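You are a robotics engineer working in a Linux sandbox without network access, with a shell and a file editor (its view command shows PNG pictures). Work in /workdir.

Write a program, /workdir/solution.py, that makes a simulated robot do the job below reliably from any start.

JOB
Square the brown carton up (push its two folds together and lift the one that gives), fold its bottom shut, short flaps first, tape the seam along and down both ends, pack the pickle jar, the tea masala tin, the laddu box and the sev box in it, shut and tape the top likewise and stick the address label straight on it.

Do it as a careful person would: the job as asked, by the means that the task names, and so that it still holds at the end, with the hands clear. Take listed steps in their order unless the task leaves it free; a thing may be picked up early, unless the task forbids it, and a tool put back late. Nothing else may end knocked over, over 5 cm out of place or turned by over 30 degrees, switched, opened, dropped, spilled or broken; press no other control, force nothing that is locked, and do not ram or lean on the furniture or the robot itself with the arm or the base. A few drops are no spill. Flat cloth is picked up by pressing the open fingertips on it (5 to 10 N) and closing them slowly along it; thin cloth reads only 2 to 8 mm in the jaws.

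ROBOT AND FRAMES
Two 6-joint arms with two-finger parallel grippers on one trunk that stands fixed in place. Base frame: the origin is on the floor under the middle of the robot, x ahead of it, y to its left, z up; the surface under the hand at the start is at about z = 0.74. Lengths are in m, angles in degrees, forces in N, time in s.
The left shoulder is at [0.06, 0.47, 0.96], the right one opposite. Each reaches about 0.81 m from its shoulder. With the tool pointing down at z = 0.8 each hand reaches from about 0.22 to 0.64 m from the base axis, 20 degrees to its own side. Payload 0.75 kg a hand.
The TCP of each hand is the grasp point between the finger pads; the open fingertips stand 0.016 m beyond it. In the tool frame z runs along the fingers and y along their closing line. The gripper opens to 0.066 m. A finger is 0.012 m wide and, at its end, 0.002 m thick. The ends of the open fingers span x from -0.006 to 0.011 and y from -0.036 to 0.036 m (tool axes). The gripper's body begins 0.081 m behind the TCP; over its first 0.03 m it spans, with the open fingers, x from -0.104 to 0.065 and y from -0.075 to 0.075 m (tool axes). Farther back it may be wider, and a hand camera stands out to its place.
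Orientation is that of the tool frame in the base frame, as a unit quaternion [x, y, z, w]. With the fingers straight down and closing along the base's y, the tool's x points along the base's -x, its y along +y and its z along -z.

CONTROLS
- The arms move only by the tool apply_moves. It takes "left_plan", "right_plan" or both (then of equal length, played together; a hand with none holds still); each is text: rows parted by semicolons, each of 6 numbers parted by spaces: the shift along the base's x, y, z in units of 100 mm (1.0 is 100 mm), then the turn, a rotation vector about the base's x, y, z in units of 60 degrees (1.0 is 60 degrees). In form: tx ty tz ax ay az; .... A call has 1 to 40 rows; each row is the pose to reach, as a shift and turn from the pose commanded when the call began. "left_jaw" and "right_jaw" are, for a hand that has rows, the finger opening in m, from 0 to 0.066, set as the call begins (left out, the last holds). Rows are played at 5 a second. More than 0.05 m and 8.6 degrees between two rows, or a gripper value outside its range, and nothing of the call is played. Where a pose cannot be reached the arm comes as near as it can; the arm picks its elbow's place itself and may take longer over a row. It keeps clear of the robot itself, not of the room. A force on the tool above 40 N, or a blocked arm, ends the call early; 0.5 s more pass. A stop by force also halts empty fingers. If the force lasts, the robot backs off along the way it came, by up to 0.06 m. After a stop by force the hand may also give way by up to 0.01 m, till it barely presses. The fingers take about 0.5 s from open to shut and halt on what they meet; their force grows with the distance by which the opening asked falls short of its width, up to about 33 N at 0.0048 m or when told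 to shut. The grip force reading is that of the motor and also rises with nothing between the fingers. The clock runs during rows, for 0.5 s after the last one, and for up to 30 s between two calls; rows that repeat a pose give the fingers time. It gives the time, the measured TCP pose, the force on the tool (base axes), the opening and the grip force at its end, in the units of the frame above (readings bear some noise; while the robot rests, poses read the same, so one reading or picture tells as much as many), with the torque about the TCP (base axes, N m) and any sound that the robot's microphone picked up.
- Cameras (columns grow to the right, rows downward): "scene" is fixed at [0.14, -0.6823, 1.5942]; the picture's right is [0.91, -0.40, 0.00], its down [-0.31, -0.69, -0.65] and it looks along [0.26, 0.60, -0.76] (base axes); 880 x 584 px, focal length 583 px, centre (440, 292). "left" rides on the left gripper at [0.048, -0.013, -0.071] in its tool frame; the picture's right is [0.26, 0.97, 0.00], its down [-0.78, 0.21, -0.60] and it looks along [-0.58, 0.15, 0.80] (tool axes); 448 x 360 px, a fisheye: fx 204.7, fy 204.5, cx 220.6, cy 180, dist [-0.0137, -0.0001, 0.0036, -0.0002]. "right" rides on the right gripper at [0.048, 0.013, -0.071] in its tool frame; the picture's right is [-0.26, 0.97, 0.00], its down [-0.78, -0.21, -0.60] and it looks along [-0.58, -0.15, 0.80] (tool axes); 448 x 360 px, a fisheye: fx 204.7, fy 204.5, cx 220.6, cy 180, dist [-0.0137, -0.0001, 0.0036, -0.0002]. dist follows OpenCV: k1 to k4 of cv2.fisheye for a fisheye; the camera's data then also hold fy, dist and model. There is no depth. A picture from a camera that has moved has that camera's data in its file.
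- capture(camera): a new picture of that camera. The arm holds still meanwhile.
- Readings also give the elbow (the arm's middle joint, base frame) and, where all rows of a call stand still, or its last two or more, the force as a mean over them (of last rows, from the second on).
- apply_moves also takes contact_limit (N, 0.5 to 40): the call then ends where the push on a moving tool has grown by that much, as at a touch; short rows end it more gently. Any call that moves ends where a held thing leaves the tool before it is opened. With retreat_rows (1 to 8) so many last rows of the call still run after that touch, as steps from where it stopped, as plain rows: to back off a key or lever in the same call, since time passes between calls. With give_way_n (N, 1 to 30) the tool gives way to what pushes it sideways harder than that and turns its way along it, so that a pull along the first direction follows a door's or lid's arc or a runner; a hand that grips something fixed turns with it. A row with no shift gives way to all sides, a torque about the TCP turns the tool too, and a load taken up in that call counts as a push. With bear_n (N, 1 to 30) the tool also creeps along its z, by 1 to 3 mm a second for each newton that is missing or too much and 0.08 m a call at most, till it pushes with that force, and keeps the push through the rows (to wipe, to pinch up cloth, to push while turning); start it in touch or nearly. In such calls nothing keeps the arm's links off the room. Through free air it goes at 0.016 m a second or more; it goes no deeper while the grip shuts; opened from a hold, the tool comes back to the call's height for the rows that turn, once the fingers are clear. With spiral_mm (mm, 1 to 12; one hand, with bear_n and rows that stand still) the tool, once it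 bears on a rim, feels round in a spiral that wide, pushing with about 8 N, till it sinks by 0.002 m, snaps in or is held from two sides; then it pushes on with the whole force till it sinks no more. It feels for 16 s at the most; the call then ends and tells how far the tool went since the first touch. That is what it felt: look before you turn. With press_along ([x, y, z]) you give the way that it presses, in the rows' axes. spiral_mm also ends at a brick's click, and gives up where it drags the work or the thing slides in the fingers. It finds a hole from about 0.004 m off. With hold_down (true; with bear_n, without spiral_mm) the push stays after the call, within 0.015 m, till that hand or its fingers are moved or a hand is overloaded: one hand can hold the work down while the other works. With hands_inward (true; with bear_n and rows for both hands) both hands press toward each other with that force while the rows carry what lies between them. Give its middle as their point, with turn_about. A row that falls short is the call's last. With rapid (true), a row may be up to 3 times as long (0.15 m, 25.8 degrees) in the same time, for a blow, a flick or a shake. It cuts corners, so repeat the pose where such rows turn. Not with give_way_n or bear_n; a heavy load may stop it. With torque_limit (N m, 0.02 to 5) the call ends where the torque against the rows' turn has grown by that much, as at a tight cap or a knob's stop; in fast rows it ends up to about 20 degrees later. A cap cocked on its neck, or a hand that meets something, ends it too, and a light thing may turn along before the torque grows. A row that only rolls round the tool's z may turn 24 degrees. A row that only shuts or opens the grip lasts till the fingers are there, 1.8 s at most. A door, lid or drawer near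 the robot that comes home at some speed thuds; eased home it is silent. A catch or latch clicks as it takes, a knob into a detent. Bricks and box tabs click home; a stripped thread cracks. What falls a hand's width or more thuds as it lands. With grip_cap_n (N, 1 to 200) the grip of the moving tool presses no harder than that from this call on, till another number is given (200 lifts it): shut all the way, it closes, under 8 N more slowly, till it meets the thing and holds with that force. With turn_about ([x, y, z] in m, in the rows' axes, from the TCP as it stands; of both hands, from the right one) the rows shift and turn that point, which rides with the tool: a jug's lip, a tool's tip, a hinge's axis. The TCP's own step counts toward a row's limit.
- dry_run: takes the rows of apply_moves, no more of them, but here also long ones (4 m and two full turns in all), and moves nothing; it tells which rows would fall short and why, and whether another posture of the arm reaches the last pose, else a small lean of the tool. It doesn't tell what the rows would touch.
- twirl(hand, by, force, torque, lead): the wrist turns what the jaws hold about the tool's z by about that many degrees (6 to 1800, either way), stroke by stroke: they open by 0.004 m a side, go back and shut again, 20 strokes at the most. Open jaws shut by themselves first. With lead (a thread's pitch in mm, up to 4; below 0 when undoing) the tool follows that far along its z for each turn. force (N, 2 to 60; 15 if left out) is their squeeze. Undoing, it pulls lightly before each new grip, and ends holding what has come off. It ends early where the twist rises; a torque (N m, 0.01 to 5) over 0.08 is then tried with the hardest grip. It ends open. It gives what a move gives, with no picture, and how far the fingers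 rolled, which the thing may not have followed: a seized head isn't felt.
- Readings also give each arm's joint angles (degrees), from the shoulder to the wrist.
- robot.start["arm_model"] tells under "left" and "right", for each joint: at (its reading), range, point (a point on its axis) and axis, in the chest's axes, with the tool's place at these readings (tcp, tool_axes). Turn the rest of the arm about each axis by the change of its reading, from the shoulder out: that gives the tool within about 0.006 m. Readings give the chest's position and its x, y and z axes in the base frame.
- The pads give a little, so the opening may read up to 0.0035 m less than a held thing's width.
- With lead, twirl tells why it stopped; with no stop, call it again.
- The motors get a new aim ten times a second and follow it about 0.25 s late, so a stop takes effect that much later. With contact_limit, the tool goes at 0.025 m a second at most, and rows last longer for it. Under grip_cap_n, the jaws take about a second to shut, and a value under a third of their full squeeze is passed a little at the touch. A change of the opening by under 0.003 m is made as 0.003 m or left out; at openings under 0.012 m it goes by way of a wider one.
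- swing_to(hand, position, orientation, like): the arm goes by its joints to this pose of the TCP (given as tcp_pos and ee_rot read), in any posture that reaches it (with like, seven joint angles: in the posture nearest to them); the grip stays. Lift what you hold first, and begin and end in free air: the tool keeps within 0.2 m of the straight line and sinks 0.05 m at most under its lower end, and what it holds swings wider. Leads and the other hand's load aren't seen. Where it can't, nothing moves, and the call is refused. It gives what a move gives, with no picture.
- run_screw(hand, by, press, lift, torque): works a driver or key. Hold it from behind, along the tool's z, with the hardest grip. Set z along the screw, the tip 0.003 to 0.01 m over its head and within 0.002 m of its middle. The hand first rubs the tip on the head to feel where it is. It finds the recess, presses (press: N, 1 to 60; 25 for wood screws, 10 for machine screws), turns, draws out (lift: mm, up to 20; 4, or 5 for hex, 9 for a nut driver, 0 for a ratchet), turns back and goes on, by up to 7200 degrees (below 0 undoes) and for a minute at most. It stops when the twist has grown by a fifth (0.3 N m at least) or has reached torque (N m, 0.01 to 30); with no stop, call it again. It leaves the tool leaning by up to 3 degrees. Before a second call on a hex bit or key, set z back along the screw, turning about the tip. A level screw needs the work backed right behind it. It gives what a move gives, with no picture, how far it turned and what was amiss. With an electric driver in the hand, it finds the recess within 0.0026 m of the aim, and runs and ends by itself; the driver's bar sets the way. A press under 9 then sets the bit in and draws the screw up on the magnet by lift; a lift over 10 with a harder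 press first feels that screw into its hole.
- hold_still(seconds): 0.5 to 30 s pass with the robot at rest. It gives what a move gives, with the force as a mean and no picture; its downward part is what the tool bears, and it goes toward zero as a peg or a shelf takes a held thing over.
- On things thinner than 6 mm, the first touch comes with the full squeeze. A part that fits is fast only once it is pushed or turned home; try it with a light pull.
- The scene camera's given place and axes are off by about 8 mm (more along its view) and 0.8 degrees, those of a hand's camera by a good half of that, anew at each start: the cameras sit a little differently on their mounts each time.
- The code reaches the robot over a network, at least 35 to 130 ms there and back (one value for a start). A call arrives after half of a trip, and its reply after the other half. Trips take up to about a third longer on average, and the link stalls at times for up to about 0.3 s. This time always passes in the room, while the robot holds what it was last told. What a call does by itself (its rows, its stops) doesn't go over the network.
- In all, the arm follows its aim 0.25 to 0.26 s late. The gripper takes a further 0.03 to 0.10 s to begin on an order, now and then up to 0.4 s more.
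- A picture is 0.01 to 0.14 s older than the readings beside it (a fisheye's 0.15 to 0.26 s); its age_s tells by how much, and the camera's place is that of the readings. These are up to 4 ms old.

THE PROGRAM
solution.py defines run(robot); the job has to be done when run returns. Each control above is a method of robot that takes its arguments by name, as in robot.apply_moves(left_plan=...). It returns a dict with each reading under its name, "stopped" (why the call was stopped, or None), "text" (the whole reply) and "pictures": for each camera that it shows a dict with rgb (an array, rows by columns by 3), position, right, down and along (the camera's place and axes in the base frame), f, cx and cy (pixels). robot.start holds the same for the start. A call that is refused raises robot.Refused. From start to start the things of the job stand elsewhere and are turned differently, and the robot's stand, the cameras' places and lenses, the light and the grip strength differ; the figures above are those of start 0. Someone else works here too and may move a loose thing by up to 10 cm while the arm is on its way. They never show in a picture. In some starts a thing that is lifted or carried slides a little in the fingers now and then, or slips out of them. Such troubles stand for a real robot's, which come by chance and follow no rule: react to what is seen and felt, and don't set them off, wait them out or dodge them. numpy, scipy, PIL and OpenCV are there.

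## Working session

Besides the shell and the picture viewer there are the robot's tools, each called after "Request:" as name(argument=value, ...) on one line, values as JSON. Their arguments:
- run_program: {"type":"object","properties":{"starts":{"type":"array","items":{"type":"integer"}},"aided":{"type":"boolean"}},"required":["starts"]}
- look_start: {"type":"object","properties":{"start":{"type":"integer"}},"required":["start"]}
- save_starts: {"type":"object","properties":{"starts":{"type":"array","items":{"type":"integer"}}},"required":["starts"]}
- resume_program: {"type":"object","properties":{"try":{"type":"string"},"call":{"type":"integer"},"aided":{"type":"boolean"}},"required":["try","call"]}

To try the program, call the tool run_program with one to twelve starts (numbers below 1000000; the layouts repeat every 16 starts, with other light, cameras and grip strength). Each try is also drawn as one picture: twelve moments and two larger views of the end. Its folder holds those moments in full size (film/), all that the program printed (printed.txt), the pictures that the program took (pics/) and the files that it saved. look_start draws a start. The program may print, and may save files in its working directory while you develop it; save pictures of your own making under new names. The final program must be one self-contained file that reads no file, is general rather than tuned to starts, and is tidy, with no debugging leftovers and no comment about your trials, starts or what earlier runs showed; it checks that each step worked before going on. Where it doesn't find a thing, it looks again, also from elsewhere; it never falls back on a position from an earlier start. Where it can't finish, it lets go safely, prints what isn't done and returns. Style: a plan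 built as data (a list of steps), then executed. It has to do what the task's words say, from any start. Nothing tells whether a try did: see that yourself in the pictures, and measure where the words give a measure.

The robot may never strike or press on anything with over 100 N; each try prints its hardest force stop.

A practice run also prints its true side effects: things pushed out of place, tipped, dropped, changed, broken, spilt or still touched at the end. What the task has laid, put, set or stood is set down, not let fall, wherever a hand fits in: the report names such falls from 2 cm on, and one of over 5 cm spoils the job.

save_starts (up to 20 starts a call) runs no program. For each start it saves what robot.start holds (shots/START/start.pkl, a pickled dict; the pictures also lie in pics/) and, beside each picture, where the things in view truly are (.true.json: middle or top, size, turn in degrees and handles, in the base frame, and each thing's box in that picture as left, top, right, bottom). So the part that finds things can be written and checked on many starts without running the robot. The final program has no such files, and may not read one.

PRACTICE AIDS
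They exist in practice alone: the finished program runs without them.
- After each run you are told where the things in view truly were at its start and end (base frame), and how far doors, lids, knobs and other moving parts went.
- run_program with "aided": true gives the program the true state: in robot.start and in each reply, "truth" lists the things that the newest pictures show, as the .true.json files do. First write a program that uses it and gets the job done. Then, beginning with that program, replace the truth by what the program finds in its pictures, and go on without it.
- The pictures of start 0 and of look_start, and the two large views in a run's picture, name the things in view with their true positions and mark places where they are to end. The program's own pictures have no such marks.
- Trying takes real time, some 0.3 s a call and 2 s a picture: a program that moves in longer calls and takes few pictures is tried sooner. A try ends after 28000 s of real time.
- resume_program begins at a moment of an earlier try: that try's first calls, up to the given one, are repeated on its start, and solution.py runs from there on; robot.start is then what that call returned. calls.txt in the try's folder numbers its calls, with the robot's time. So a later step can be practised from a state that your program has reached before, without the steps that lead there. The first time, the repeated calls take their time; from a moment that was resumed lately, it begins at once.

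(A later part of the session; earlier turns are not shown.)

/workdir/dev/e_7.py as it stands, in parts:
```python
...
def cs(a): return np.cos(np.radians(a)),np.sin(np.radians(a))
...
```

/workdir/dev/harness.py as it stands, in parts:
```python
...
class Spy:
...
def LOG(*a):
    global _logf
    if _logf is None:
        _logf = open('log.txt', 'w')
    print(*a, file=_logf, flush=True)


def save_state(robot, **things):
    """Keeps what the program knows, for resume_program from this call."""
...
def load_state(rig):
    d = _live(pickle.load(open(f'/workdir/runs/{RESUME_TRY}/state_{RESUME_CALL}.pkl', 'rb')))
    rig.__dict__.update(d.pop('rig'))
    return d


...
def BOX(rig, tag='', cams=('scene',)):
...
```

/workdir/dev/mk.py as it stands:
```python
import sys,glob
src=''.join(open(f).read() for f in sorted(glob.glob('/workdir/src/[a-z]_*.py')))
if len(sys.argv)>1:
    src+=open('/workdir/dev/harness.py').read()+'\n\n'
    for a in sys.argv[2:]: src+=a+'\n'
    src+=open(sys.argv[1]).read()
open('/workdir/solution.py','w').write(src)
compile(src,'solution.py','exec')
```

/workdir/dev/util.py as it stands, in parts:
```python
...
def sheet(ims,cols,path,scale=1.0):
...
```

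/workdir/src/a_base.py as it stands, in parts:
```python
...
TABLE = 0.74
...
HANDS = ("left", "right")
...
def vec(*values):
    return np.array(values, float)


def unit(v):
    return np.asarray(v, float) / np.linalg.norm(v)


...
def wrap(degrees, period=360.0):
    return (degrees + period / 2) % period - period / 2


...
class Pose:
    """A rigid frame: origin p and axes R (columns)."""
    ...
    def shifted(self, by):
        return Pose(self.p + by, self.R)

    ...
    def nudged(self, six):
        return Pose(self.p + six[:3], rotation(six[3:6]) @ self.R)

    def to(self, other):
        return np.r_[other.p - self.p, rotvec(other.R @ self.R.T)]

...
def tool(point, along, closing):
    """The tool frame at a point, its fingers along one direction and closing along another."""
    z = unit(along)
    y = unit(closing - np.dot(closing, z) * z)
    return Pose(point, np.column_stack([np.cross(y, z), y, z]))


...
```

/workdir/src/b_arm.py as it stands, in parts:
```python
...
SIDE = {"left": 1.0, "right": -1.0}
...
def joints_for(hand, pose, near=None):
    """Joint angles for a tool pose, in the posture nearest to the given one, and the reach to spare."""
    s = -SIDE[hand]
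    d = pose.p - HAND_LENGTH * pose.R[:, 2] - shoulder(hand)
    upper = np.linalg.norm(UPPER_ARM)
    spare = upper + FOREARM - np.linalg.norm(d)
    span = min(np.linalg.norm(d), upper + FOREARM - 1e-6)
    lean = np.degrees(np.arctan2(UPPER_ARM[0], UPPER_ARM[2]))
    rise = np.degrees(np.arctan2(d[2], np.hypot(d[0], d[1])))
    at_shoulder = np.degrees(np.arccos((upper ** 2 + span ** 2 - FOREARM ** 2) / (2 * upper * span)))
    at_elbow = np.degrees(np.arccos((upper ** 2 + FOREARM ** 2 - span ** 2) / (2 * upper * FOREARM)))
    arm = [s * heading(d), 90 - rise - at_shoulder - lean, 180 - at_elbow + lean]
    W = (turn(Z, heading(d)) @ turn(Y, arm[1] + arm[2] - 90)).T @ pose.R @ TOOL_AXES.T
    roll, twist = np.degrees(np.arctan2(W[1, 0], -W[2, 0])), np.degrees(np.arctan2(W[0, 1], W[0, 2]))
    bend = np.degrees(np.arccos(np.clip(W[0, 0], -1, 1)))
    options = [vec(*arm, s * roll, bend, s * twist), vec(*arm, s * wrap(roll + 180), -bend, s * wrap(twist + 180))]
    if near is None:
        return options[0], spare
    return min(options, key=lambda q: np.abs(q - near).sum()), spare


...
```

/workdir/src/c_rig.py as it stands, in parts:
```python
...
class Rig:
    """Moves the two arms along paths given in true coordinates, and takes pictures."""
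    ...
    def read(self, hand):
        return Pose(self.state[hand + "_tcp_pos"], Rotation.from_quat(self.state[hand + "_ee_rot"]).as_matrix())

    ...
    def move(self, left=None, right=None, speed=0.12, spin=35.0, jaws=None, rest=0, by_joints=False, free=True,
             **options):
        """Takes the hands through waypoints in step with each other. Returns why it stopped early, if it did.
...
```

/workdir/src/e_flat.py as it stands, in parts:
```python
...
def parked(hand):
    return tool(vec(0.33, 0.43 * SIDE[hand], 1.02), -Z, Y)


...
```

```bash
cd /workdir; python3 -c "
import json,glob
for t in json.load(open(glob.glob('shots/1/pics/*scene.true.json')[0]))['things']: print(t)
" | cut -c1-420; cat dev/util.py; cd dev; python3 show.py -r 028 -n 48,56,62 -s 1.3 -c 3
```

```text
{'name': 'brown carton', 'centre': [0.427, 0.05, 0.742], 'size': [0.21, 0.096, 0.004], 'yaw': -91.0, 'tilt': 0, 'foot_top_z': [0.74, 0.743], 'box': [377, 316, 446, 322]}
{'name': 'pickle jar', 'centre': [0.53, 0.464, 0.78], 'size': [0.052, 0.052, 0.072], 'yaw': -54.0, 'tilt': 0, 'foot_top_z': [0.744, 0.816], 'box': [278, 476, 331, 547]}
{'name': 'brown carton inside', 'top': [0.384, 0.051, 0.813], 'size': [0.198, 0.128], 'yaw': -91.0}
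{'name': 'tea masala tin', 'centre': [0.576, 0.379, 0.779], 'size': [0.056, 0.056, 0.07], 'yaw': -68.0, 'tilt': 0, 'foot_top_z': [0.744, 0.814], 'box': [246, 405, 303, 477]}
{'name': 'laddu box', 'centre': [0.44, 0.415, 0.764], 'size': [0.05, 0.085, 0.04], 'yaw': -59.0, 'tilt': 0, 'foot_top_z': [0.744, 0.784], 'box': [347, 436, 434, 520]}
{'name': 'sev box', 'centre': [0.486, 0.33, 0.766], 'size': [0.045, 0.08, 0.045], 'yaw': -59.0, 'tilt': 0, 'foot_top_z': [0.744, 0.789], 'box': [319, 377, 396, 450]}
{'name': 'address label', 'centre': [0.382, -0.46, 0.815], 'size': [0.076, 0.114, 0.0], 'yaw': -82.0, 'tilt': 0, 'foot_top_z': [0.814, 0.816], 'box': [418, 52, 453, 73]}
{'name': 'brown carton back bottom flap', 'centre': [0.34, -0.088, 0.751], 'handles': [[0.312, -0.121, 0.751]], 'moves': 'turns', 'axis': [-0.02, -1.0, 0.0], 'pivot': [0.376, -0.089, 0.751], 'now': 0.0, 'shut_open': [90.0, 0.0], 'box': [448, 171, 493, 251]}
{'name': 'brown carton front bottom flap', 'centre': [0.343, 0.052, 0.742], 'handles': [[0.316, 0.087, 0.742]], 'moves': 'turns', 'axis': [0.02, 1.0, 0.0], 'pivot': [0.378, 0.051, 0.742], 'now': 0.0, 'shut_open': [90.0, 0.0], 'box': [445, 249, 495, 322]}
{'name': 'brown carton back wall', 'centre': [0.424, -0.09, 0.751], 'moves': 'turns', 'axis': [-1.0, 0.02, 0.0], 'pivot': [0.422, -0.194, 0.749], 'now': 178.0, 'shut_open': [90.0, 0.0], 'box': [385, 167, 451, 250]}
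{'name': 'brown carton left bottom flap', 'centre': [0.347, 0.087, 0.748], 'handles': [[0.32, 0.065, 0.749]], 'moves': 'turns', 'axis': [-0.02, -1.0, 0.03], 'pivot': [0.383, 0.086, 0.748], 'now': 0.0, 'shut_open': [90.0, 0.0], 'box': [442, 250, 492, 320]}
{'name': 'brown carton left wall', 'centre': [0.427, 0.085, 0.748], 'moves': 'turns', 'axis': [-1.0, 0.02, 0.0], 'pivot': [0.426, 0.015, 0.749], 'now': 2.0, 'shut_open': [90.0, 0.0], 'box': [380, 247, 446, 320]}
{'name': 'brown carton back top flap', 'centre': [0.508, -0.091, 0.751], 'handles': [[0.535, -0.092, 0.751]], 'moves': 'turns', 'axis': [0.02, 1.0, 0.0], 'pivot': [0.472, -0.09, 0.751], 'now': 0.0, 'shut_open': [90.0, 0.0], 'box': [342, 167, 397, 247]}
{'name': 'brown carton front top flap', 'centre': [0.51, 0.049, 0.742], 'handles': [[0.538, 0.048, 0.742]], 'moves': 'turns', 'axis': [-0.02, -1.0, 0.0], 'pivot': [0.475, 0.049, 0.742], 'now': 0.0, 'shut_open': [90.0, 0.0], 'box': [329, 246, 385, 317]}
{'name': 'brown carton left top flap', 'centre': [0.507, 0.084, 0.748], 'handles': [[0.534, 0.083, 0.748]], 'moves': 'turns', 'axis': [0.02, 1.0, -0.03], 'pivot': [0.471, 0.085, 0.748], 'now': 0.0, 'shut_open': [90.0, 0.0], 'box': [331, 247, 389, 316]}
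{'name': 'yellow tray', 'centre': [0.505, 0.395, 0.746], 'size': [0.2, 0.22, 0.012], 'yaw': -62.0, 'tilt': 0, 'foot_top_z': [0.74, 0.752], 'box': [226, 375, 455, 584]}
import sys,json,pickle,glob,os
sys.path.insert(0,'/workdir/src')
import numpy as np, cv2
from PIL import Image
np.set_printoptions(precision=4,suppress=True,linewidth=200)
def load_src(files=None):
    g={}
    for f in sorted(glob.glob('/workdir/src/[a-z]_*.py')):
        if files and os.path.basename(f)[0] not in files: continue
        exec(compile(open(f).read(),f,'exec'),g)
    g={k:v for k,v in g.items() if not k.startswith('__')}
    return g
def loadpic(path):
    d=json.load(open(path[:-4]+'.json')); d['rgb']=np.array(Image.open(path).convert('RGB')); return d
def truth(start):
    T={}
    for c in ['scene','left','right']:
        for t in json.load(open(f'/workdir/shots/{start}/pics/000_{c}.true.json'))['things']: T[t['name']]=t
    return T
def sheet(ims,cols,path,scale=1.0):
    ims=[np.array(Image.open(i).convert('RGB')) if isinstance(i,str) else i for i in ims]
    ims=[cv2.resize(i,None,fx=scale,fy=scale,interpolation=cv2.INTER_CUBIC if scale>1 else cv2.INTER_AREA) if scale!=1 else i for i in ims]
    h=max(i.shape[0] for i in ims); w=max(i.shape[1] for i in ims)
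    rows=(len(ims)+cols-1)//cols
    W=np.zeros((rows*h,cols*w,3),np.uint8)
    for k,i in enumerate(ims):
        if i.ndim==2: i=np.dstack([i]*3)
        W[k//cols*h:k//cols*h+i.shape[0],k%cols*w:k%cols*w+i.shape[1]]=i
    Image.fromarray(W).save(path)
def draw(view,segs,s=2,col=(0,255,0),im=None,pose=None):
    if im is None: im=cv2.resize(view.rgb,None,fx=s,fy=s,interpolation=cv2.INTER_CUBIC)
    for a,b in segs:
        P=np.linspace(a,b,12); q=(view.project(P,pose)+0.5)*s-0.5
        cv2.polylines(im,[np.round(np.clip(q,-1e4,1e4)*16).astype(np.int32)],False,col,1,cv2.LINE_AA,4)
    return im
def lastrun(k=1): return sorted(glob.glob('/workdir/runs/*'),key=lambda p:(int(os.path.basename(p).split('_')[0]),os.path.getmtime(p)))[-k]
def live(o,G):
    if isinstance(o,dict):
        d={k:live(v,G) for k,v in o.items() if k!='__cls__'}
        if '__cls__' in o:
            obj=object.__new__(G[o['__cls__']]); obj.__dict__.update(d); return obj
        return d
    if isinstance(o,(list,tuple)): return type(o)(live(v,G) for v in o)
    return o
def views(run,G):
    return {os.path.basename(f)[:-4]:live(pickle.load(open(f,'rb')),G) for f in sorted(glob.glob(run+'/v/*.pkl'))}
/workdir/runs/028_start1 3
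```

View /workdir/tmp/a.png

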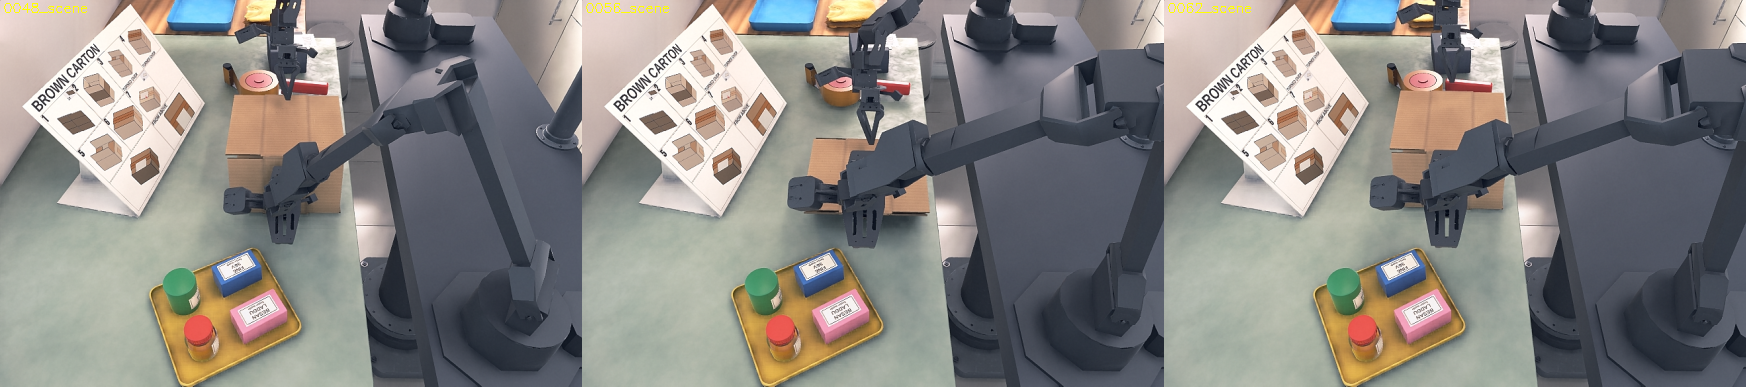

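```bash
cd /workdir; ls runs; ls runs/019_start1/v runs/02[0-2]*/v runs/003*/pics | head -80; ls pics tmp
```

```text
002_start0
004_start3
004_start8
005_start8
006_start8
007_start8
008_start8
009_start8
010_start8
011_start8
012_start8
013_start1
014_start1
015_start1
016_start1
017_start1
018_start1
019_start1
020_start1
021_start1
022_start1
023_start1
024_start1
025_start1
026_start1
027_start1
028_start1
runs/019_start1/v:
0043_right.pkl
0045_right.pkl
0047_right.pkl
0049_right.pkl
0050_right.pkl
0053_right.pkl
0054_scene.pkl
0056_right.pkl

runs/020_start1/v:
0057_left.pkl
0059_left.pkl
0061_left.pkl
0063_left.pkl
0065_left.pkl
0067_left.pkl
0069_left.pkl
0070_scene.pkl

runs/022_start1/v:
0061_left.pkl
0063_left.pkl
0065_left.pkl
0067_left.pkl
0069_left.pkl
0071_left.pkl
0073_left.pkl
0074_scene.pkl
pics:

tmp:
D.pkl
a.png
avg.npy
b.png
c.png
fake
t.py
tab.pyls: cannot access 'runs/003*/pics': No such file or directory
```

```bash
cd /workdir/dev; python3 show.py -r 022 -n 63,67,71,73 -s 1.6 -c 2 -o a; python3 -c "
from util import *
im=np.array(Image.open('/workdir/shots/1/pics/000_scene.png').convert('RGB'))[0:340,20:330]
im2=np.array(Image.open('/workdir/shots/0/pics/000_scene.png').convert('RGB'))[80:480,450:770]
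sheet([cv2.resize(im,None,fx=2.4,fy=2.4,interpolation=cv2.INTER_CUBIC),cv2.resize(im2,None,fx=2.1,fy=2.1,interpolation=cv2.INTER_CUBIC)],2,'/workdir/tmp/b.png')"
```

```text
/workdir/runs/022_start1 4
```

View /workdir/tmp/a.png

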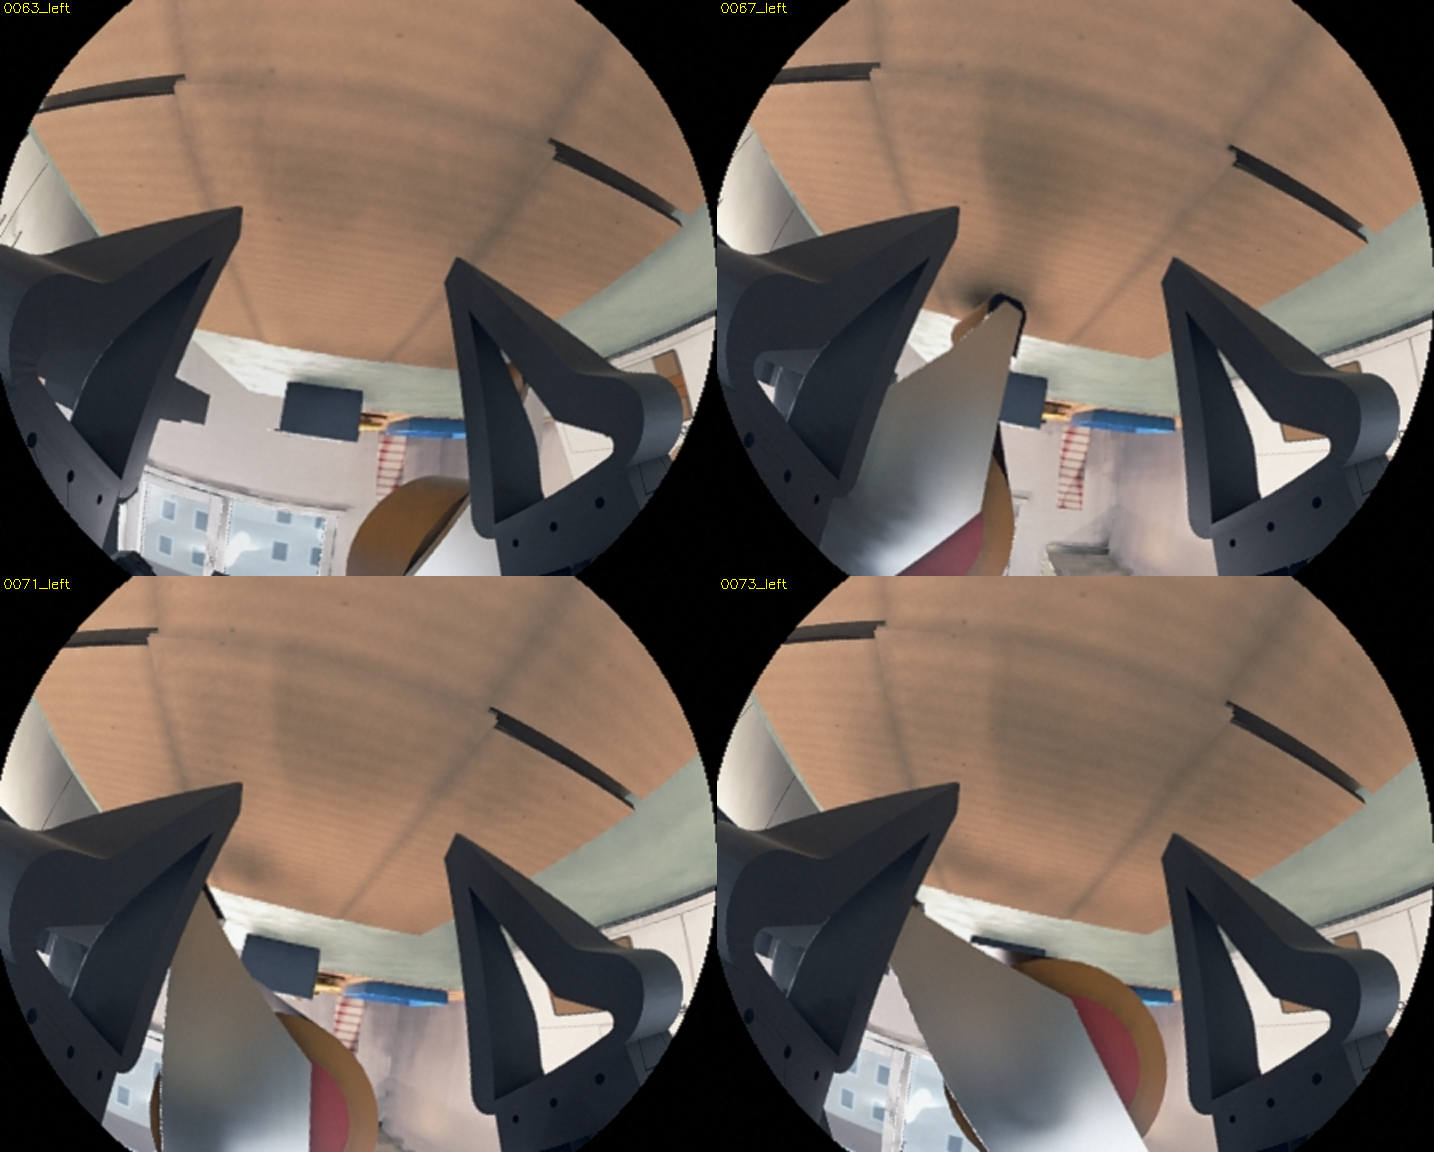

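View /workdir/tmp/b.png

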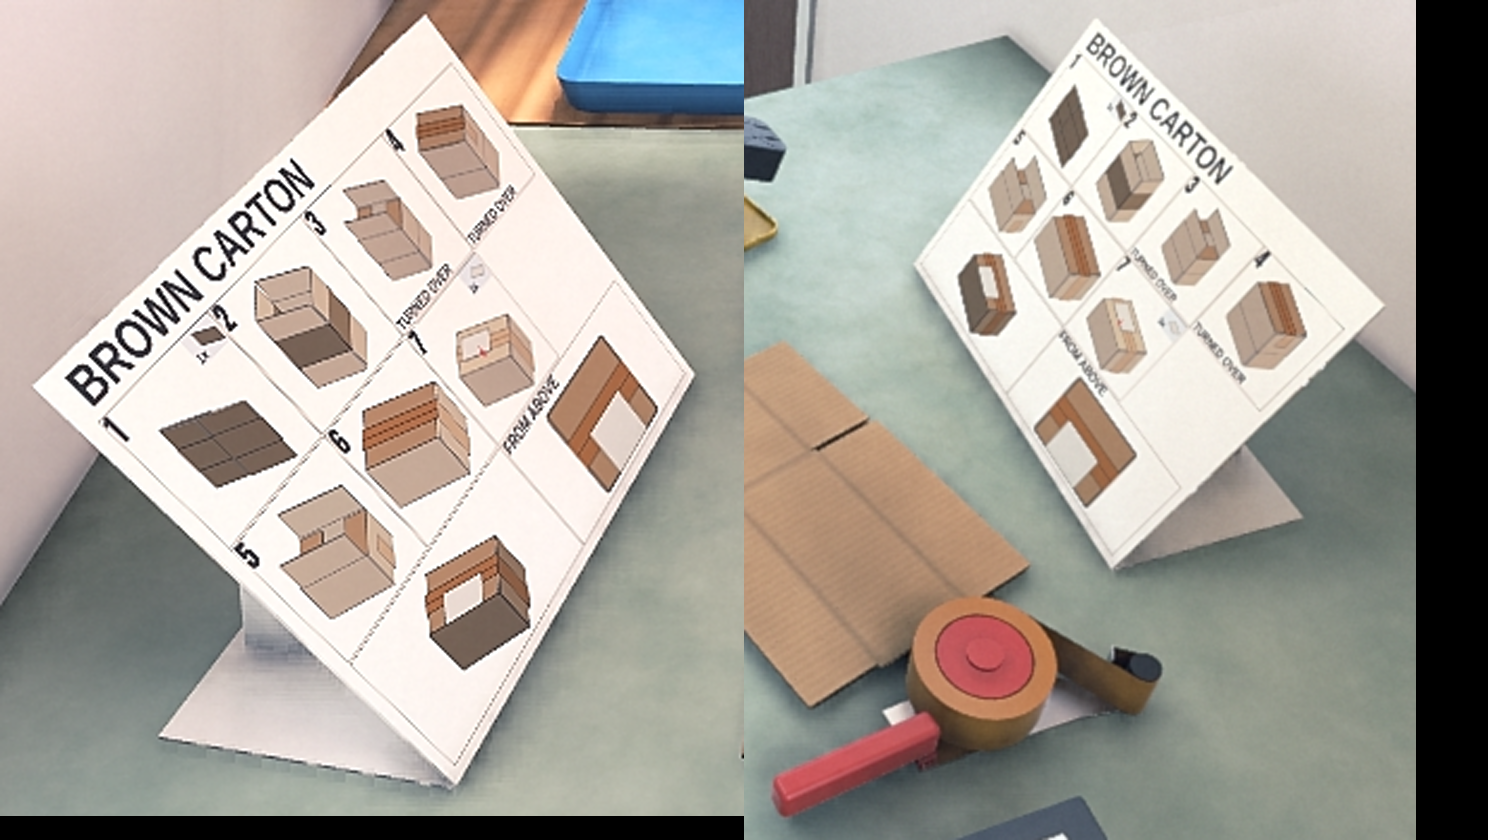

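```bash
cd /workdir; cat > dev/lib1.py <<'EOF'
exec(open('/workdir/dev/e_7.py').read().split('def run')[0])
def clamp(B,hand,tail,lean,gap,at=(0,0),flip=1):
    """open fingertips on an end wall; tail: direction (box frame) in the wall toward the hand"""
    s=-SIDE[hand]*np.sign(B.R[1,0]*-1)  # +1: wall at +x
    n=s*X; z=-(cs(lean)[0]*n+cs(lean)[1]*tail); y=np.cross(n,tail)*flip
    T=tool(n*(0.109+gap)+vec(0,*at),z,y)
    low=-0.006 if T.R[:,0]@n>0 else 0.007
    return B@T.shifted(T.R@vec(-low,0,-0.016))
EOF
cat > dev/e_10.py <<'EOF'
exec(open('/workdir/dev/lib1.py').read())
def run(robot):
    robot=Spy(robot); rig=Rig(robot); S=load_state(rig); C=S['C']; B=S['B']; th=78.5
    def top(B,th,t,sink):
        A=B@vec(-0.07*cs(th)[0],0.07*cs(th)[1],0)
        p=A+B.R@vec(0.07+(0.14+0.004-sink)*cs(t)[0],-(0.14+0.004-sink)*cs(t)[1],0)
        return tool(p+Z*0.016,-Z,B.R[:,2]*-1) 
    rig.move(left=parked('left'),jaws={'right':0},by_joints=True,speed=0.2)
    for goal,hold in ((134,0),(134,6),(142,0),(150,0)):
        rig.move(right=top(B,th,th,-0.03),by_joints=True,speed=0.15,rest=1)
        rig.move(right=top(B,th,th,-0.008),speed=0.05,rest=1)
        rig.move(right=top(B,th,th,0.004),speed=0.03,rest=1,free=False); BOX(rig,'on')
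        rig.move(right=[top(B,th,t,0.004) for t in np.linspace(th,goal,8)],speed=0.06,rest=1+5*hold,free=False); BOX(rig,f'push {goal}')
        rig.move(right=[top(B,th,t,0.0) for t in np.linspace(goal,115,4)]+[top(B,th,110,-0.04)],speed=0.06,rest=1); B,th,_=BOX(rig,'rest')
        save_state(robot,rig=rig,C=C,B=B,th=th)
EOF
python3 dev/mk.py dev/e_10.py 'RESUME_CALL=62' "RESUME_TRY='028_start1'"; python3 dev/fake.py
```

```text
Traceback (most recent call last):
  File "/workdir/dev/fake.py", line 34, in <module>
    f=Fake(); t0=f.st['time_s']; g['run'](f); print('fake ok, sim s',round(f.st['time_s']-t0))
                                 ~~~~~~~~^^^
  File "solution.py", line 736, in run
    rig.move(right=[top(B,th,t,0.004) for t in np.linspace(th,goal,8)],speed=0.06,rest=1+5*hold,free=False); BOX(rig,f'push {goal}')
    ~~~~~~~~^^^^^^^^^^^^^^^^^^^^^^^^^^^^^^^^^^^^^^^^^^^^^^^^^^^^^^^^^^^^^^^^^^^^^^^^^^^^^^^^^^^^^^^^^^^^^^^
  File "solution.py", line 271, in move
    rows = self._orders(self._paced(ways, min(speed / 5, 0.04), min(spin / 5, 7.0), by_joints))
                        ~~~~~~~~~~~^^^^^^^^^^^^^^^^^^^^^^^^^^^^^^^^^^^^^^^^^^^^^^^^^^^^^^^^^^^
  File "solution.py", line 317, in _paced
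    raise Failure(f"the {hand} arm can't follow its path {q.round(0)} {spare:.3f}")
sol.Failure: the right arm can't follow its path [ 55.  62.  20.   0.  98. -35.] 0.002
```

```bash
cd /workdir; sed -i 's|return tool(p+Z\*0.016,-Z,B.R\[:,2\]\*-1) |return tool(p,-Z-0.45*B.R[:,0],B.R[:,2]*-1).ahead(-0.016)|' dev/e_10.py; python3 dev/mk.py dev/e_10.py 'RESUME_CALL=62' "RESUME_TRY='028_start1'"; python3 dev/fake.py
```

```text
fake ok, sim s 49
```

Request:
resume_program(try="028_start1", call=62, aided=true)

```text
start 1: the program ran to its end; ended at 159 s after 34 calls; force stops 0; side effects: none; picture: runs/029_start1/film.png
truly, at the start (base frame, m): brown carton middle [0.427, 0.05, 0.742], turned -91.0 degrees; pickle jar middle [0.53, 0.464, 0.78], turned -54.0 degrees; brown carton inside top [0.384, 0.051, 0.813], turned -91.0 degrees; tea masala tin middle [0.576, 0.379, 0.779], turned -68.0 degrees; laddu box middle [0.44, 0.415, 0.764], turned -59.0 degrees; sev box middle [0.486, 0.33, 0.766], turned -59.0 degrees; address label middle [0.382, -0.46, 0.815], turned -82.0 degrees; brown carton back bottom flap middle [0.34, -0.088, 0.751], turned to 0.0 degrees (shut 90.0, open 0.0); brown carton front bottom flap middle [0.343, 0.052, 0.742], turned to 0.0 degrees (shut 90.0, open 0.0); brown carton back wall middle [0.424, -0.09, 0.751], turned to 178.0 degrees (shut 90.0, open 0.0); brown carton left bottom flap middle [0.347, 0.087, 0.748], turned to 0.0 degrees (shut 90.0, open 0.0); brown carton left wall middle [0.427, 0.085, 0.748], turned to 2.0 degrees (shut 90.0, open 0.0); brown carton back top flap middle [0.508, -0.091, 0.751], turned to 0.0 degrees (shut 90.0, open 0.0); brown carton front top flap middle [0.51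, 0.049, 0.742], turned to 0.0 degrees (shut 90.0, open 0.0); brown carton left top flap middle [0.507, 0.084, 0.748], turned to 0.0 degrees (shut 90.0, open 0.0); yellow tray middle [0.505, 0.395, 0.746], turned -62.0 degrees
truly, at the end (base frame, m): brown carton middle [0.418, 0.055, 0.742], turned -88.0 degrees; pickle jar middle [0.53, 0.464, 0.78], turned -54.0 degrees; brown carton inside top [0.376, 0.054, 0.813], turned -88.0 degrees; tea masala tin middle [0.576, 0.379, 0.779], turned -68.0 degrees; laddu box middle [0.44, 0.415, 0.764], turned -59.0 degrees; sev box middle [0.486, 0.33, 0.766], turned -59.0 degrees; address label middle [0.382, -0.46, 0.815], turned -82.0 degrees; brown carton back wall middle [0.418, 0.061, 0.885], turned to 87.7 degrees (shut 90.0, open 0.0); brown carton back bottom flap middle [0.334, 0.058, 0.885], turned to 0.0 degrees (shut 90.0, open 0.0); brown carton back top flap middle [0.502, 0.065, 0.885], turned to 0.0 degrees (shut 90.0, open 0.0); brown carton right wall middle [0.423, -0.049, 0.814], turned to 92.3 degrees (shut 90.0, open 0.0); brown carton right top flap middle [0.503, -0.045, 0.814], turned to 0.0 degrees (shut 90.0, open 0.0); brown carton left wall middle [0.414, 0.165, 0.814], turned to 92.3 degrees (shut 90.0, open 0.0); brown carton left bottom flap middle [0.334, 0.162, 0.814], turned to -0.0 degrees (shut 90.0, open 0.0); brown carton left top flap middle [0.494, 0.168, 0.814], turned to -0.0 degrees (shut 90.0, open 0.0); brown carton front bottom flap middle [0.335, 0.052, 0.742], turned to 0.1 degrees (shut 90.0, open 0.0)
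truly, parts that move: brown carton back bottom flap turns from 90 (shut) to 0 (open) degrees: 0 at the start, 0 to 0 on the way, 0 at the end; brown carton front bottom flap turns from 90 (shut) to 0 (open) degrees: 0 at the start, 0 to 0.1 on the way, 0.1 at the end; brown carton back wall turns from 90 (shut) to 0 (open) degrees: 178 at the start, 45 to 178 on the way, 87.7 at the end; brown carton left bottom flap turns from 90 (shut) to 0 (open) degrees: 0 at the start, 0 to 0 on the way, -0 at the end; brown carton left wall turns from 90 (shut) to 0 (open) degrees: 2 at the start, 2 to 135.1 on the way, 92.3 at the end; brown carton back top flap turns from 90 (shut) to 0 (open) degrees: 0 at the start, 0 to 0 on the way, 0 at the end; brown carton front top flap turns from 90 (shut) to 0 (open) degrees: 0 at the start, 0 to 1 on the way, 1 at the end; brown carton left top flap turns from 90 (shut) to 0 (open) degrees: 0 at the start, 0 to 0 on the way, -0 at the end
```

```bash
cd /workdir; cat $(ls -d runs/*|tail -1)/log.txt | cut -c1-110
```

```text
   mv 63 ('l', [0, -2, 2, 0, 0, 0], [1, 0, -2]) ('r', [2, 0, 6, 0, 0, 0], [3, 3, 0])
   mv 64 ('r', [-1, -2, 0, 0, 1, 1], [2, 3, 0])
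   mv 65 ('r', [-3, 1, -1, 0, 0, 0], [0, 0, 1])
   mv 66 ('r', [-2, 2, 9, 1, 0, 0], [-6, -3, 11])
  BOX on [67] p [0.4018 0.0293 0.8128] x -90.4 -0.1 z up 90.6 th 79.8 {'bb': 0.0, 'bt': 0.0, 'fb': 0.1, 'lb': 
   mv 68 ('r', [0, 1, 7, 1, 0, 0], [-7, -8, 8])
  BOX push 134 [69] p [0.4052 0.092  0.793 ] x -89.6 0.0 z up 90.3 th 135.0 {'bb': 0.0, 'bt': 0.0, 'rt': 0.0, 
   mv 70 ('r', [2, 0, -1, 0, 0, 0], [0, 0, -2])
  BOX rest [71] p [0.4052 0.0334 0.8136] x -89.8 -0.1 z up 90.0 th 84.1 {'bb': 0.0, 'bt': 0.0, 'lb': 0.0, 'lt'
== state saved at call 71  t 121.3
   mv 72 ('r', [1, 0, 1, 0, 0, 0], [5, 3, 0])
   mv 73 ('r', [-1, -1, -2, 0, 0, 0], [1, 1, 2])
   mv 74 ('r', [-1, 1, 8, 0, 0, 0], [-3, -3, 10])
  BOX on [75] p [0.4053 0.035  0.8135] x -89.8 -0.1 z up 90.1 th 85.3 {'bb': 0.0, 'bt': 0.0, 'fb': 0.1, 'lb': 
   mv 77 ('r', [-1, 3, 7, 0, -1, 0], [-4, -6, 7])
  BOX push 134 [78] p [0.4068 0.0923 0.793 ] x -89.5 0.0 z up 90.1 th 135.0 {'bb': 0.0, 'bt': 0.0, 'rt': 0.0, 
   mv 79 ('r', [2, 2, 1, 0, 0, 0], [0, 0, -3])
  BOX rest [80] p [0.407  0.043  0.8135] x -89.5 -0.2 z up 90.0 th 91.9 {'bb': 0.0, 'bt': 0.0, 'lb': -0.0, 'lt
== state saved at call 80  t 137.8
   mv 81 ('r', [0, -2, 1, 0, 0, 0], [5, 5, 0])
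   mv 82 ('r', [-2, 1, -2, 0, 0, 0], [2, 0, 1])
   mv 83 ('r', [-2, 4, 9, 1, 0, 0], [-1, 2, 9])
  BOX on [84] p [0.407  0.0445 0.8134] x -89.4 -0.0 z up 90.1 th 93.2 {'bb': 0.0, 'bt': 0.0, 'fb': 0.1, 'lb': 
   mv 85 ('r', [7, 0, 21, 2, -1, -1], [-6, -12, 14])
  BOX push 142 [86] p [0.4149 0.1011 0.793 ] x -88.4 -0.0 z up 90.2 th 135.0 {'bb': 0.0, 'bt': 0.0, 'rt': 0.0,
   mv 87 ('r', [2, -1, 1, 0, 0, 0], [0, 0, -2])
  BOX rest [88] p [0.4128 0.0472 0.8136] x -88.6 -0.1 z up 90.0 th 92.2 {'bb': 0.0, 'bt': 0.0, 'lb': -0.0, 'lt
== state saved at call 88  t 147.9
   mv 89 ('r', [-2, 0, 0, 0, 0, 0], [4, 5, 0])
   mv 90 ('r', [0, 0, -1, 0, 0, 0], [1, 0, 1])
   mv 91 ('r', [0, 4, 9, 1, 0, 0], [0, 1, 11])
  BOX on [92] p [0.4129 0.0492 0.8134] x -88.6 0.1 z up 90.0 th 93.9 {'bb': 0.0, 'bt': 0.0, 'fb': 0.1, 'ft': 1
   mv 93 ('r', [12, 3, 37, 3, -2, -1], [-7, -14, 19])
  BOX push 150 [94] p [0.4228 0.1196 0.793 ] x -86.4 -0.1 z up 90.2 th 135.1 {'bb': 0.0, 'bt': 0.0, 'rt': 0.0,
   mv 95 ('r', [2, 1, 1, 0, 0, 0], [0, 0, -2])
  BOX rest [96] p [0.4181 0.058  0.8137] x -87.7 -0.0 z up 90.1 th 92.3 {'bb': 0.0, 'bt': 0.0, 'lb': -0.0, 'lt
== state saved at call 96  t 158.6
```

```bash
cd /workdir
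cat > dev/e_11.py <<'EOF'
exec(open('/workdir/dev/lib1.py').read())
def run(robot):
    robot=Spy(robot); rig=Rig(robot); S=load_state(rig); B=S['B']
    t=unit(vec(0,-1,-1))
    def hands(B,gap): return {h:clamp(B,h,t,45,gap,flip=FL[h]) for h in HANDS}
    FL={'left':1,'right':1}
    E=Pose((0.41,0.0,TABLE+0.118),np.column_stack([-Y,-X,-Z]))
    for h in HANDS:
        for f in (1,-1): LOG(h,f,[joints_for(h,clamp(b,h,t,45,0,flip=f))[0].round(0) for b in (B,E)],clamp(B,h,t,45,0,flip=f).R[:,0])
        FL[h]=min((1,-1),key=lambda f:abs(joints_for(h,clamp(B,h,t,45,0,flip=f))[0][5])+abs(joints_for(h,clamp(E,h,t,45,0,flip=f))[0][5]))
    rig.move(**{h:p.shifted(Z*0.1) for h,p in hands(B,0.04).items()},jaws={'left':0.066,'right':0.066},by_joints=True,speed=0.2)
    rig.move(**hands(B,0.02),rest=1); rig.move(**hands(B,0.005),speed=0.04,rest=1)
    rig.move(**hands(B,-0.007),speed=0.04,rest=1,free=False); BOX(rig,'squeezed')
    def way(a):
        P=B.nudged(a*B.to(E)); low=(P@np.array([(x,y,z) for x in (-.1,.1) for y in (-.074,.074) for z in (-.118,.118)]))[:,2].min()
        return P.shifted(Z*(TABLE-low+0.02*min(1,8*a,8*(1-a))))
    W=[hands(way(a),-0.007) for a in np.linspace(0,1,17)[1:]]
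    rig.move(**{h:[w[h] for w in W[:8]] for h in HANDS},speed=0.08,spin=25,free=False); BOX(rig,'half')
    rig.move(**{h:[w[h] for w in W[8:]] for h in HANDS},speed=0.08,spin=25,free=False,rest=1); BOX(rig,'down')
    rig.move(**hands(E,0.03),speed=0.05); B,th,_=BOX(rig,'free')
    rig.move(**{h:p.shifted(Z*0.15) for h,p in hands(E,0.06).items()})
    save_state(robot,rig=rig,B=B)
EOF
python3 dev/mk.py dev/e_11.py 'RESUME_CALL=80' "RESUME_TRY='029_start1'"; python3 dev/fake.py; head -4 tmp/fake/log.txt
```

```text
fake ok, sim s 17
left 1 [array([ 34.,  27., 133., 153.,  42., 135.]), array([ 24.,  44.,  80.,  59.,  82., -71.])] [ 0.4932  0.713  -0.4984]
left -1 [array([ 34.,  27., 133., 153.,  42., -45.]), array([ 24.,  44.,  81.,  59.,  81., 109.])] [-0.4932 -0.713   0.4984]
right 1 [array([ 45.,  32., 121., 164.,  33., 134.]), array([ 24.,  44.,  80.,  59.,  82., -71.])] [ 0.506  -0.7011 -0.5024]
right -1 [array([ 45.,  32., 121., 164.,  33., -46.]), array([ 24.,  44.,  81.,  59.,  81., 109.])] [-0.506   0.7011  0.5024]
```

```bash
cd /workdir; python3 - <<'EOF'
s=open('src/b_arm.py').read()
s=s.replace('''    options = [vec(*arm, s * roll, bend, s * twist), vec(*arm, s * wrap(roll + 180), -bend, s * wrap(twist + 180))]
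    if near is None:
        return options[0], spare
    return min(options, key=lambda q: np.abs(q - near).sum()), spare
''','''    return vec(*arm, s * roll, bend, s * twist), spare
''')
open('src/b_arm.py','w').write(s)
EOF
sed -i '/FL\[h\]=min/d' dev/e_11.py
python3 dev/mk.py dev/e_11.py 'RESUME_CALL=80' "RESUME_TRY='029_start1'"; python3 dev/fake.py
```

```text
Traceback (most recent call last):
  File "/workdir/dev/fake.py", line 34, in <module>
    f=Fake(); t0=f.st['time_s']; g['run'](f); print('fake ok, sim s',round(f.st['time_s']-t0))
                                 ~~~~~~~~^^^
  File "solution.py", line 737, in run
    rig.move(**{h:[w[h] for w in W[:8]] for h in HANDS},speed=0.08,spin=25,free=False); BOX(rig,'half')
    ~~~~~~~~^^^^^^^^^^^^^^^^^^^^^^^^^^^^^^^^^^^^^^^^^^^^^^^^^^^^^^^^^^^^^^^^^^^^^^^^^^
  File "solution.py", line 268, in move
    rows = self._orders(self._paced(ways, min(speed / 5, 0.04), min(spin / 5, 7.0), by_joints))
                        ~~~~~~~~~~~^^^^^^^^^^^^^^^^^^^^^^^^^^^^^^^^^^^^^^^^^^^^^^^^^^^^^^^^^^^
  File "solution.py", line 314, in _paced
    raise Failure(f"the {hand} arm can't follow its path {q.round(0)} {spare:.3f}")
sol.Failure: the left arm can't follow its path [ 33.  17. 128. 124.  26. 173.] 0.288
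```

Request:
resume_program(try="029_start1", call=80, aided=true)

```text
start 1: the program crashed; ended at 153 s after 6 calls; force stops 0; side effects: parcel right is still touched; parcel left is still touched; picture: runs/030_start1/film.png
truly, at the start (base frame, m): brown carton middle [0.427, 0.05, 0.742], turned -91.0 degrees; pickle jar middle [0.53, 0.464, 0.78], turned -54.0 degrees; brown carton inside top [0.384, 0.051, 0.813], turned -91.0 degrees; tea masala tin middle [0.576, 0.379, 0.779], turned -68.0 degrees; laddu box middle [0.44, 0.415, 0.764], turned -59.0 degrees; sev box middle [0.486, 0.33, 0.766], turned -59.0 degrees; address label middle [0.382, -0.46, 0.815], turned -82.0 degrees; brown carton back bottom flap middle [0.34, -0.088, 0.751], turned to 0.0 degrees (shut 90.0, open 0.0); brown carton front bottom flap middle [0.343, 0.052, 0.742], turned to 0.0 degrees (shut 90.0, open 0.0); brown carton back wall middle [0.424, -0.09, 0.751], turned to 178.0 degrees (shut 90.0, open 0.0); brown carton left bottom flap middle [0.347, 0.087, 0.748], turned to 0.0 degrees (shut 90.0, open 0.0); brown carton left wall middle [0.427, 0.085, 0.748], turned to 2.0 degrees (shut 90.0, open 0.0); brown carton back top flap middle [0.508, -0.091, 0.751], turned to 0.0 degrees (shut 90.0, open 0.0); brown carton front top flap middle [0.51, 0.049, 0.742], turned to 0.0 degrees (shut 90.0, open 0.0); brown carton left top flap middle [0.507, 0.084, 0.748], turned to 0.0 degrees (shut 90.0, open 0.0); yellow tray middle [0.505, 0.395, 0.746], turned -62.0 degrees
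truly, at the end (base frame, m): brown carton middle [0.408, 0.039, 0.742], turned -88.0 degrees; pickle jar middle [0.53, 0.464, 0.78], turned -54.0 degrees; tea masala tin middle [0.576, 0.379, 0.779], turned -68.0 degrees; laddu box middle [0.44, 0.415, 0.764], turned -59.0 degrees; sev box middle [0.486, 0.33, 0.766], turned -59.0 degrees; address label middle [0.382, -0.46, 0.815], turned -82.0 degrees; brown carton left wall middle [0.405, 0.144, 0.814], turned to 87.9 degrees (shut 90.0, open 0.0); brown carton right wall middle [0.411, -0.07, 0.814], turned to 87.9 degrees (shut 90.0, open 0.0); brown carton right bottom flap middle [0.331, -0.072, 0.813], turned to -0.0 degrees (shut 90.0, open 0.0); brown carton left top flap middle [0.485, 0.146, 0.814], turned to -0.0 degrees (shut 90.0, open 0.0); brown carton left bottom flap middle [0.325, 0.141, 0.814], turned to -0.0 degrees (shut 90.0, open 0.0); brown carton right top flap middle [0.491, -0.068, 0.813], turned to 0.0 degrees (shut 90.0, open 0.0); brown carton back wall middle [0.408, 0.034, 0.885], turned to 92.1 degrees (shut 90.0, open 0.0); brown carton back bottom flap middle [0.324, 0.032, 0.885], turned to 0.0 degrees (shut 90.0, open 0.0); brown carton front bottom flap middle [0.324, 0.037, 0.742], turned to 0.1 degrees (shut 90.0, open 0.0); brown carton front top flap middle [0.492, 0.042, 0.742], turned to 1.0 degrees (shut 90.0, open 0.0)
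truly, parts that move: brown carton back bottom flap turns from 90 (shut) to 0 (open) degrees: 0 at the start, 0 to 0 on the way, 0 at the end; brown carton front bottom flap turns from 90 (shut) to 0 (open) degrees: 0 at the start, 0 to 0.1 on the way, 0.1 at the end; brown carton back wall turns from 90 (shut) to 0 (open) degrees: 178 at the start, 45 to 178 on the way, 92.1 at the end; brown carton left bottom flap turns from 90 (shut) to 0 (open) degrees: 0 at the start, 0 to 0 on the way, -0 at the end; brown carton left wall turns from 90 (shut) to 0 (open) degrees: 2 at the start, 2 to 135 on the way, 87.9 at the end; brown carton back top flap turns from 90 (shut) to 0 (open) degrees: 0 at the start, 0 to 0 on the way, 0 at the end; brown carton front top flap turns from 90 (shut) to 0 (open) degrees: 0 at the start, 0 to 1 on the way, 1 at the end; brown carton left top flap turns from 90 (shut) to 0 (open) degrees: 0 at the start, 0 to 0 on the way, -0 at the end
Traceback (most recent call last):
  File "solution.py", line 737, in run
    rig.move(**{h:[w[h] for w in W[:8]] for h in HANDS},speed=0.08,spin=25,free=False); BOX(rig,'half')
    ~~~~~~~~^^^^^^^^^^^^^^^^^^^^^^^^^^^^^^^^^^^^^^^^^^^^^^^^^^^^^^^^^^^^^^^^^^^^^^^^^^
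  File "solution.py", line 268, in move
    rows = self._orders(self._paced(ways, min(speed / 5, 0.04), min(spin / 5, 7.0), by_joints))
                        ~~~~~~~~~~~^^^^^^^^^^^^^^^^^^^^^^^^^^^^^^^^^^^^^^^^^^^^^^^^^^^^^^^^^^^
  File "solution.py", line 314, in _paced
    raise Failure(f"the {hand} arm can't follow its path {q.round(0)} {spare:.3f}")
<run_path>.Failure: the left arm can't follow its path [ 33.  17. 128. 124.  26. 173.] 0.288
```

```bash
cd /workdir; tail -n +5 $(ls -d runs/*|tail -1)/log.txt | cut -c1-190; cd dev; python3 show.py -s 1.1
```

```text
   mv 82 ('l', [-1, 1, -4, 0, 1, -1], [0, 0, 2]) ('r', [-1, -1, 2, 0, 0, 0], [3, 3, -1])
   mv 83 ('l', [-1, -1, 1, 0, 0, 0], [-2, 1, 2]) ('r', [-1, 1, 2, 0, 0, 0], [-2, -2, 3])
   mv 84 ('l', [0, 1, -1, 0, 0, 0], [-3, 2, 2]) ('r', [0, 0, -1, 0, 0, 0], [-2, -2, 1])
   mv 85 ('l', [2, 4, -2, 0, 0, 1], [-2, 5, 2]) ('r', [3, -5, -3, -1, 0, -1], [-2, -6, 2])
  BOX squeezed [86] p [0.4081 0.0369 0.8136] x -88.3 -0.1 z up 90.0 th 87.9 {'rb': -0.0, 'lt': -0.0, 'lb': -0.0, 'rt': 0.0, 'bb': 0.0, 'fb': 0.1, 'ft': 1.0, 'bt': 0.0}
/workdir/runs/030_start1 1
```

View /workdir/tmp/a.png

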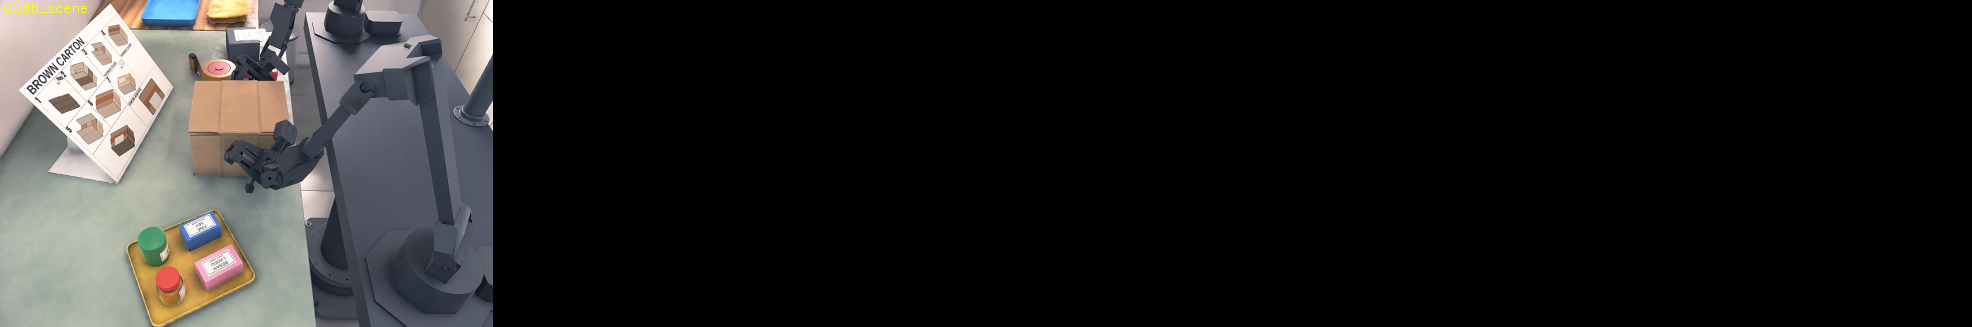

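```bash
cd /workdir; sed -i "s/FL={'left':1,'right':1}/FL={'left':-1,'right':-1}/" dev/e_11.py
python3 dev/mk.py dev/e_11.py 'RESUME_CALL=80' "RESUME_TRY='029_start1'"; python3 dev/fake.py
```

```text
fake ok, sim s 17
```

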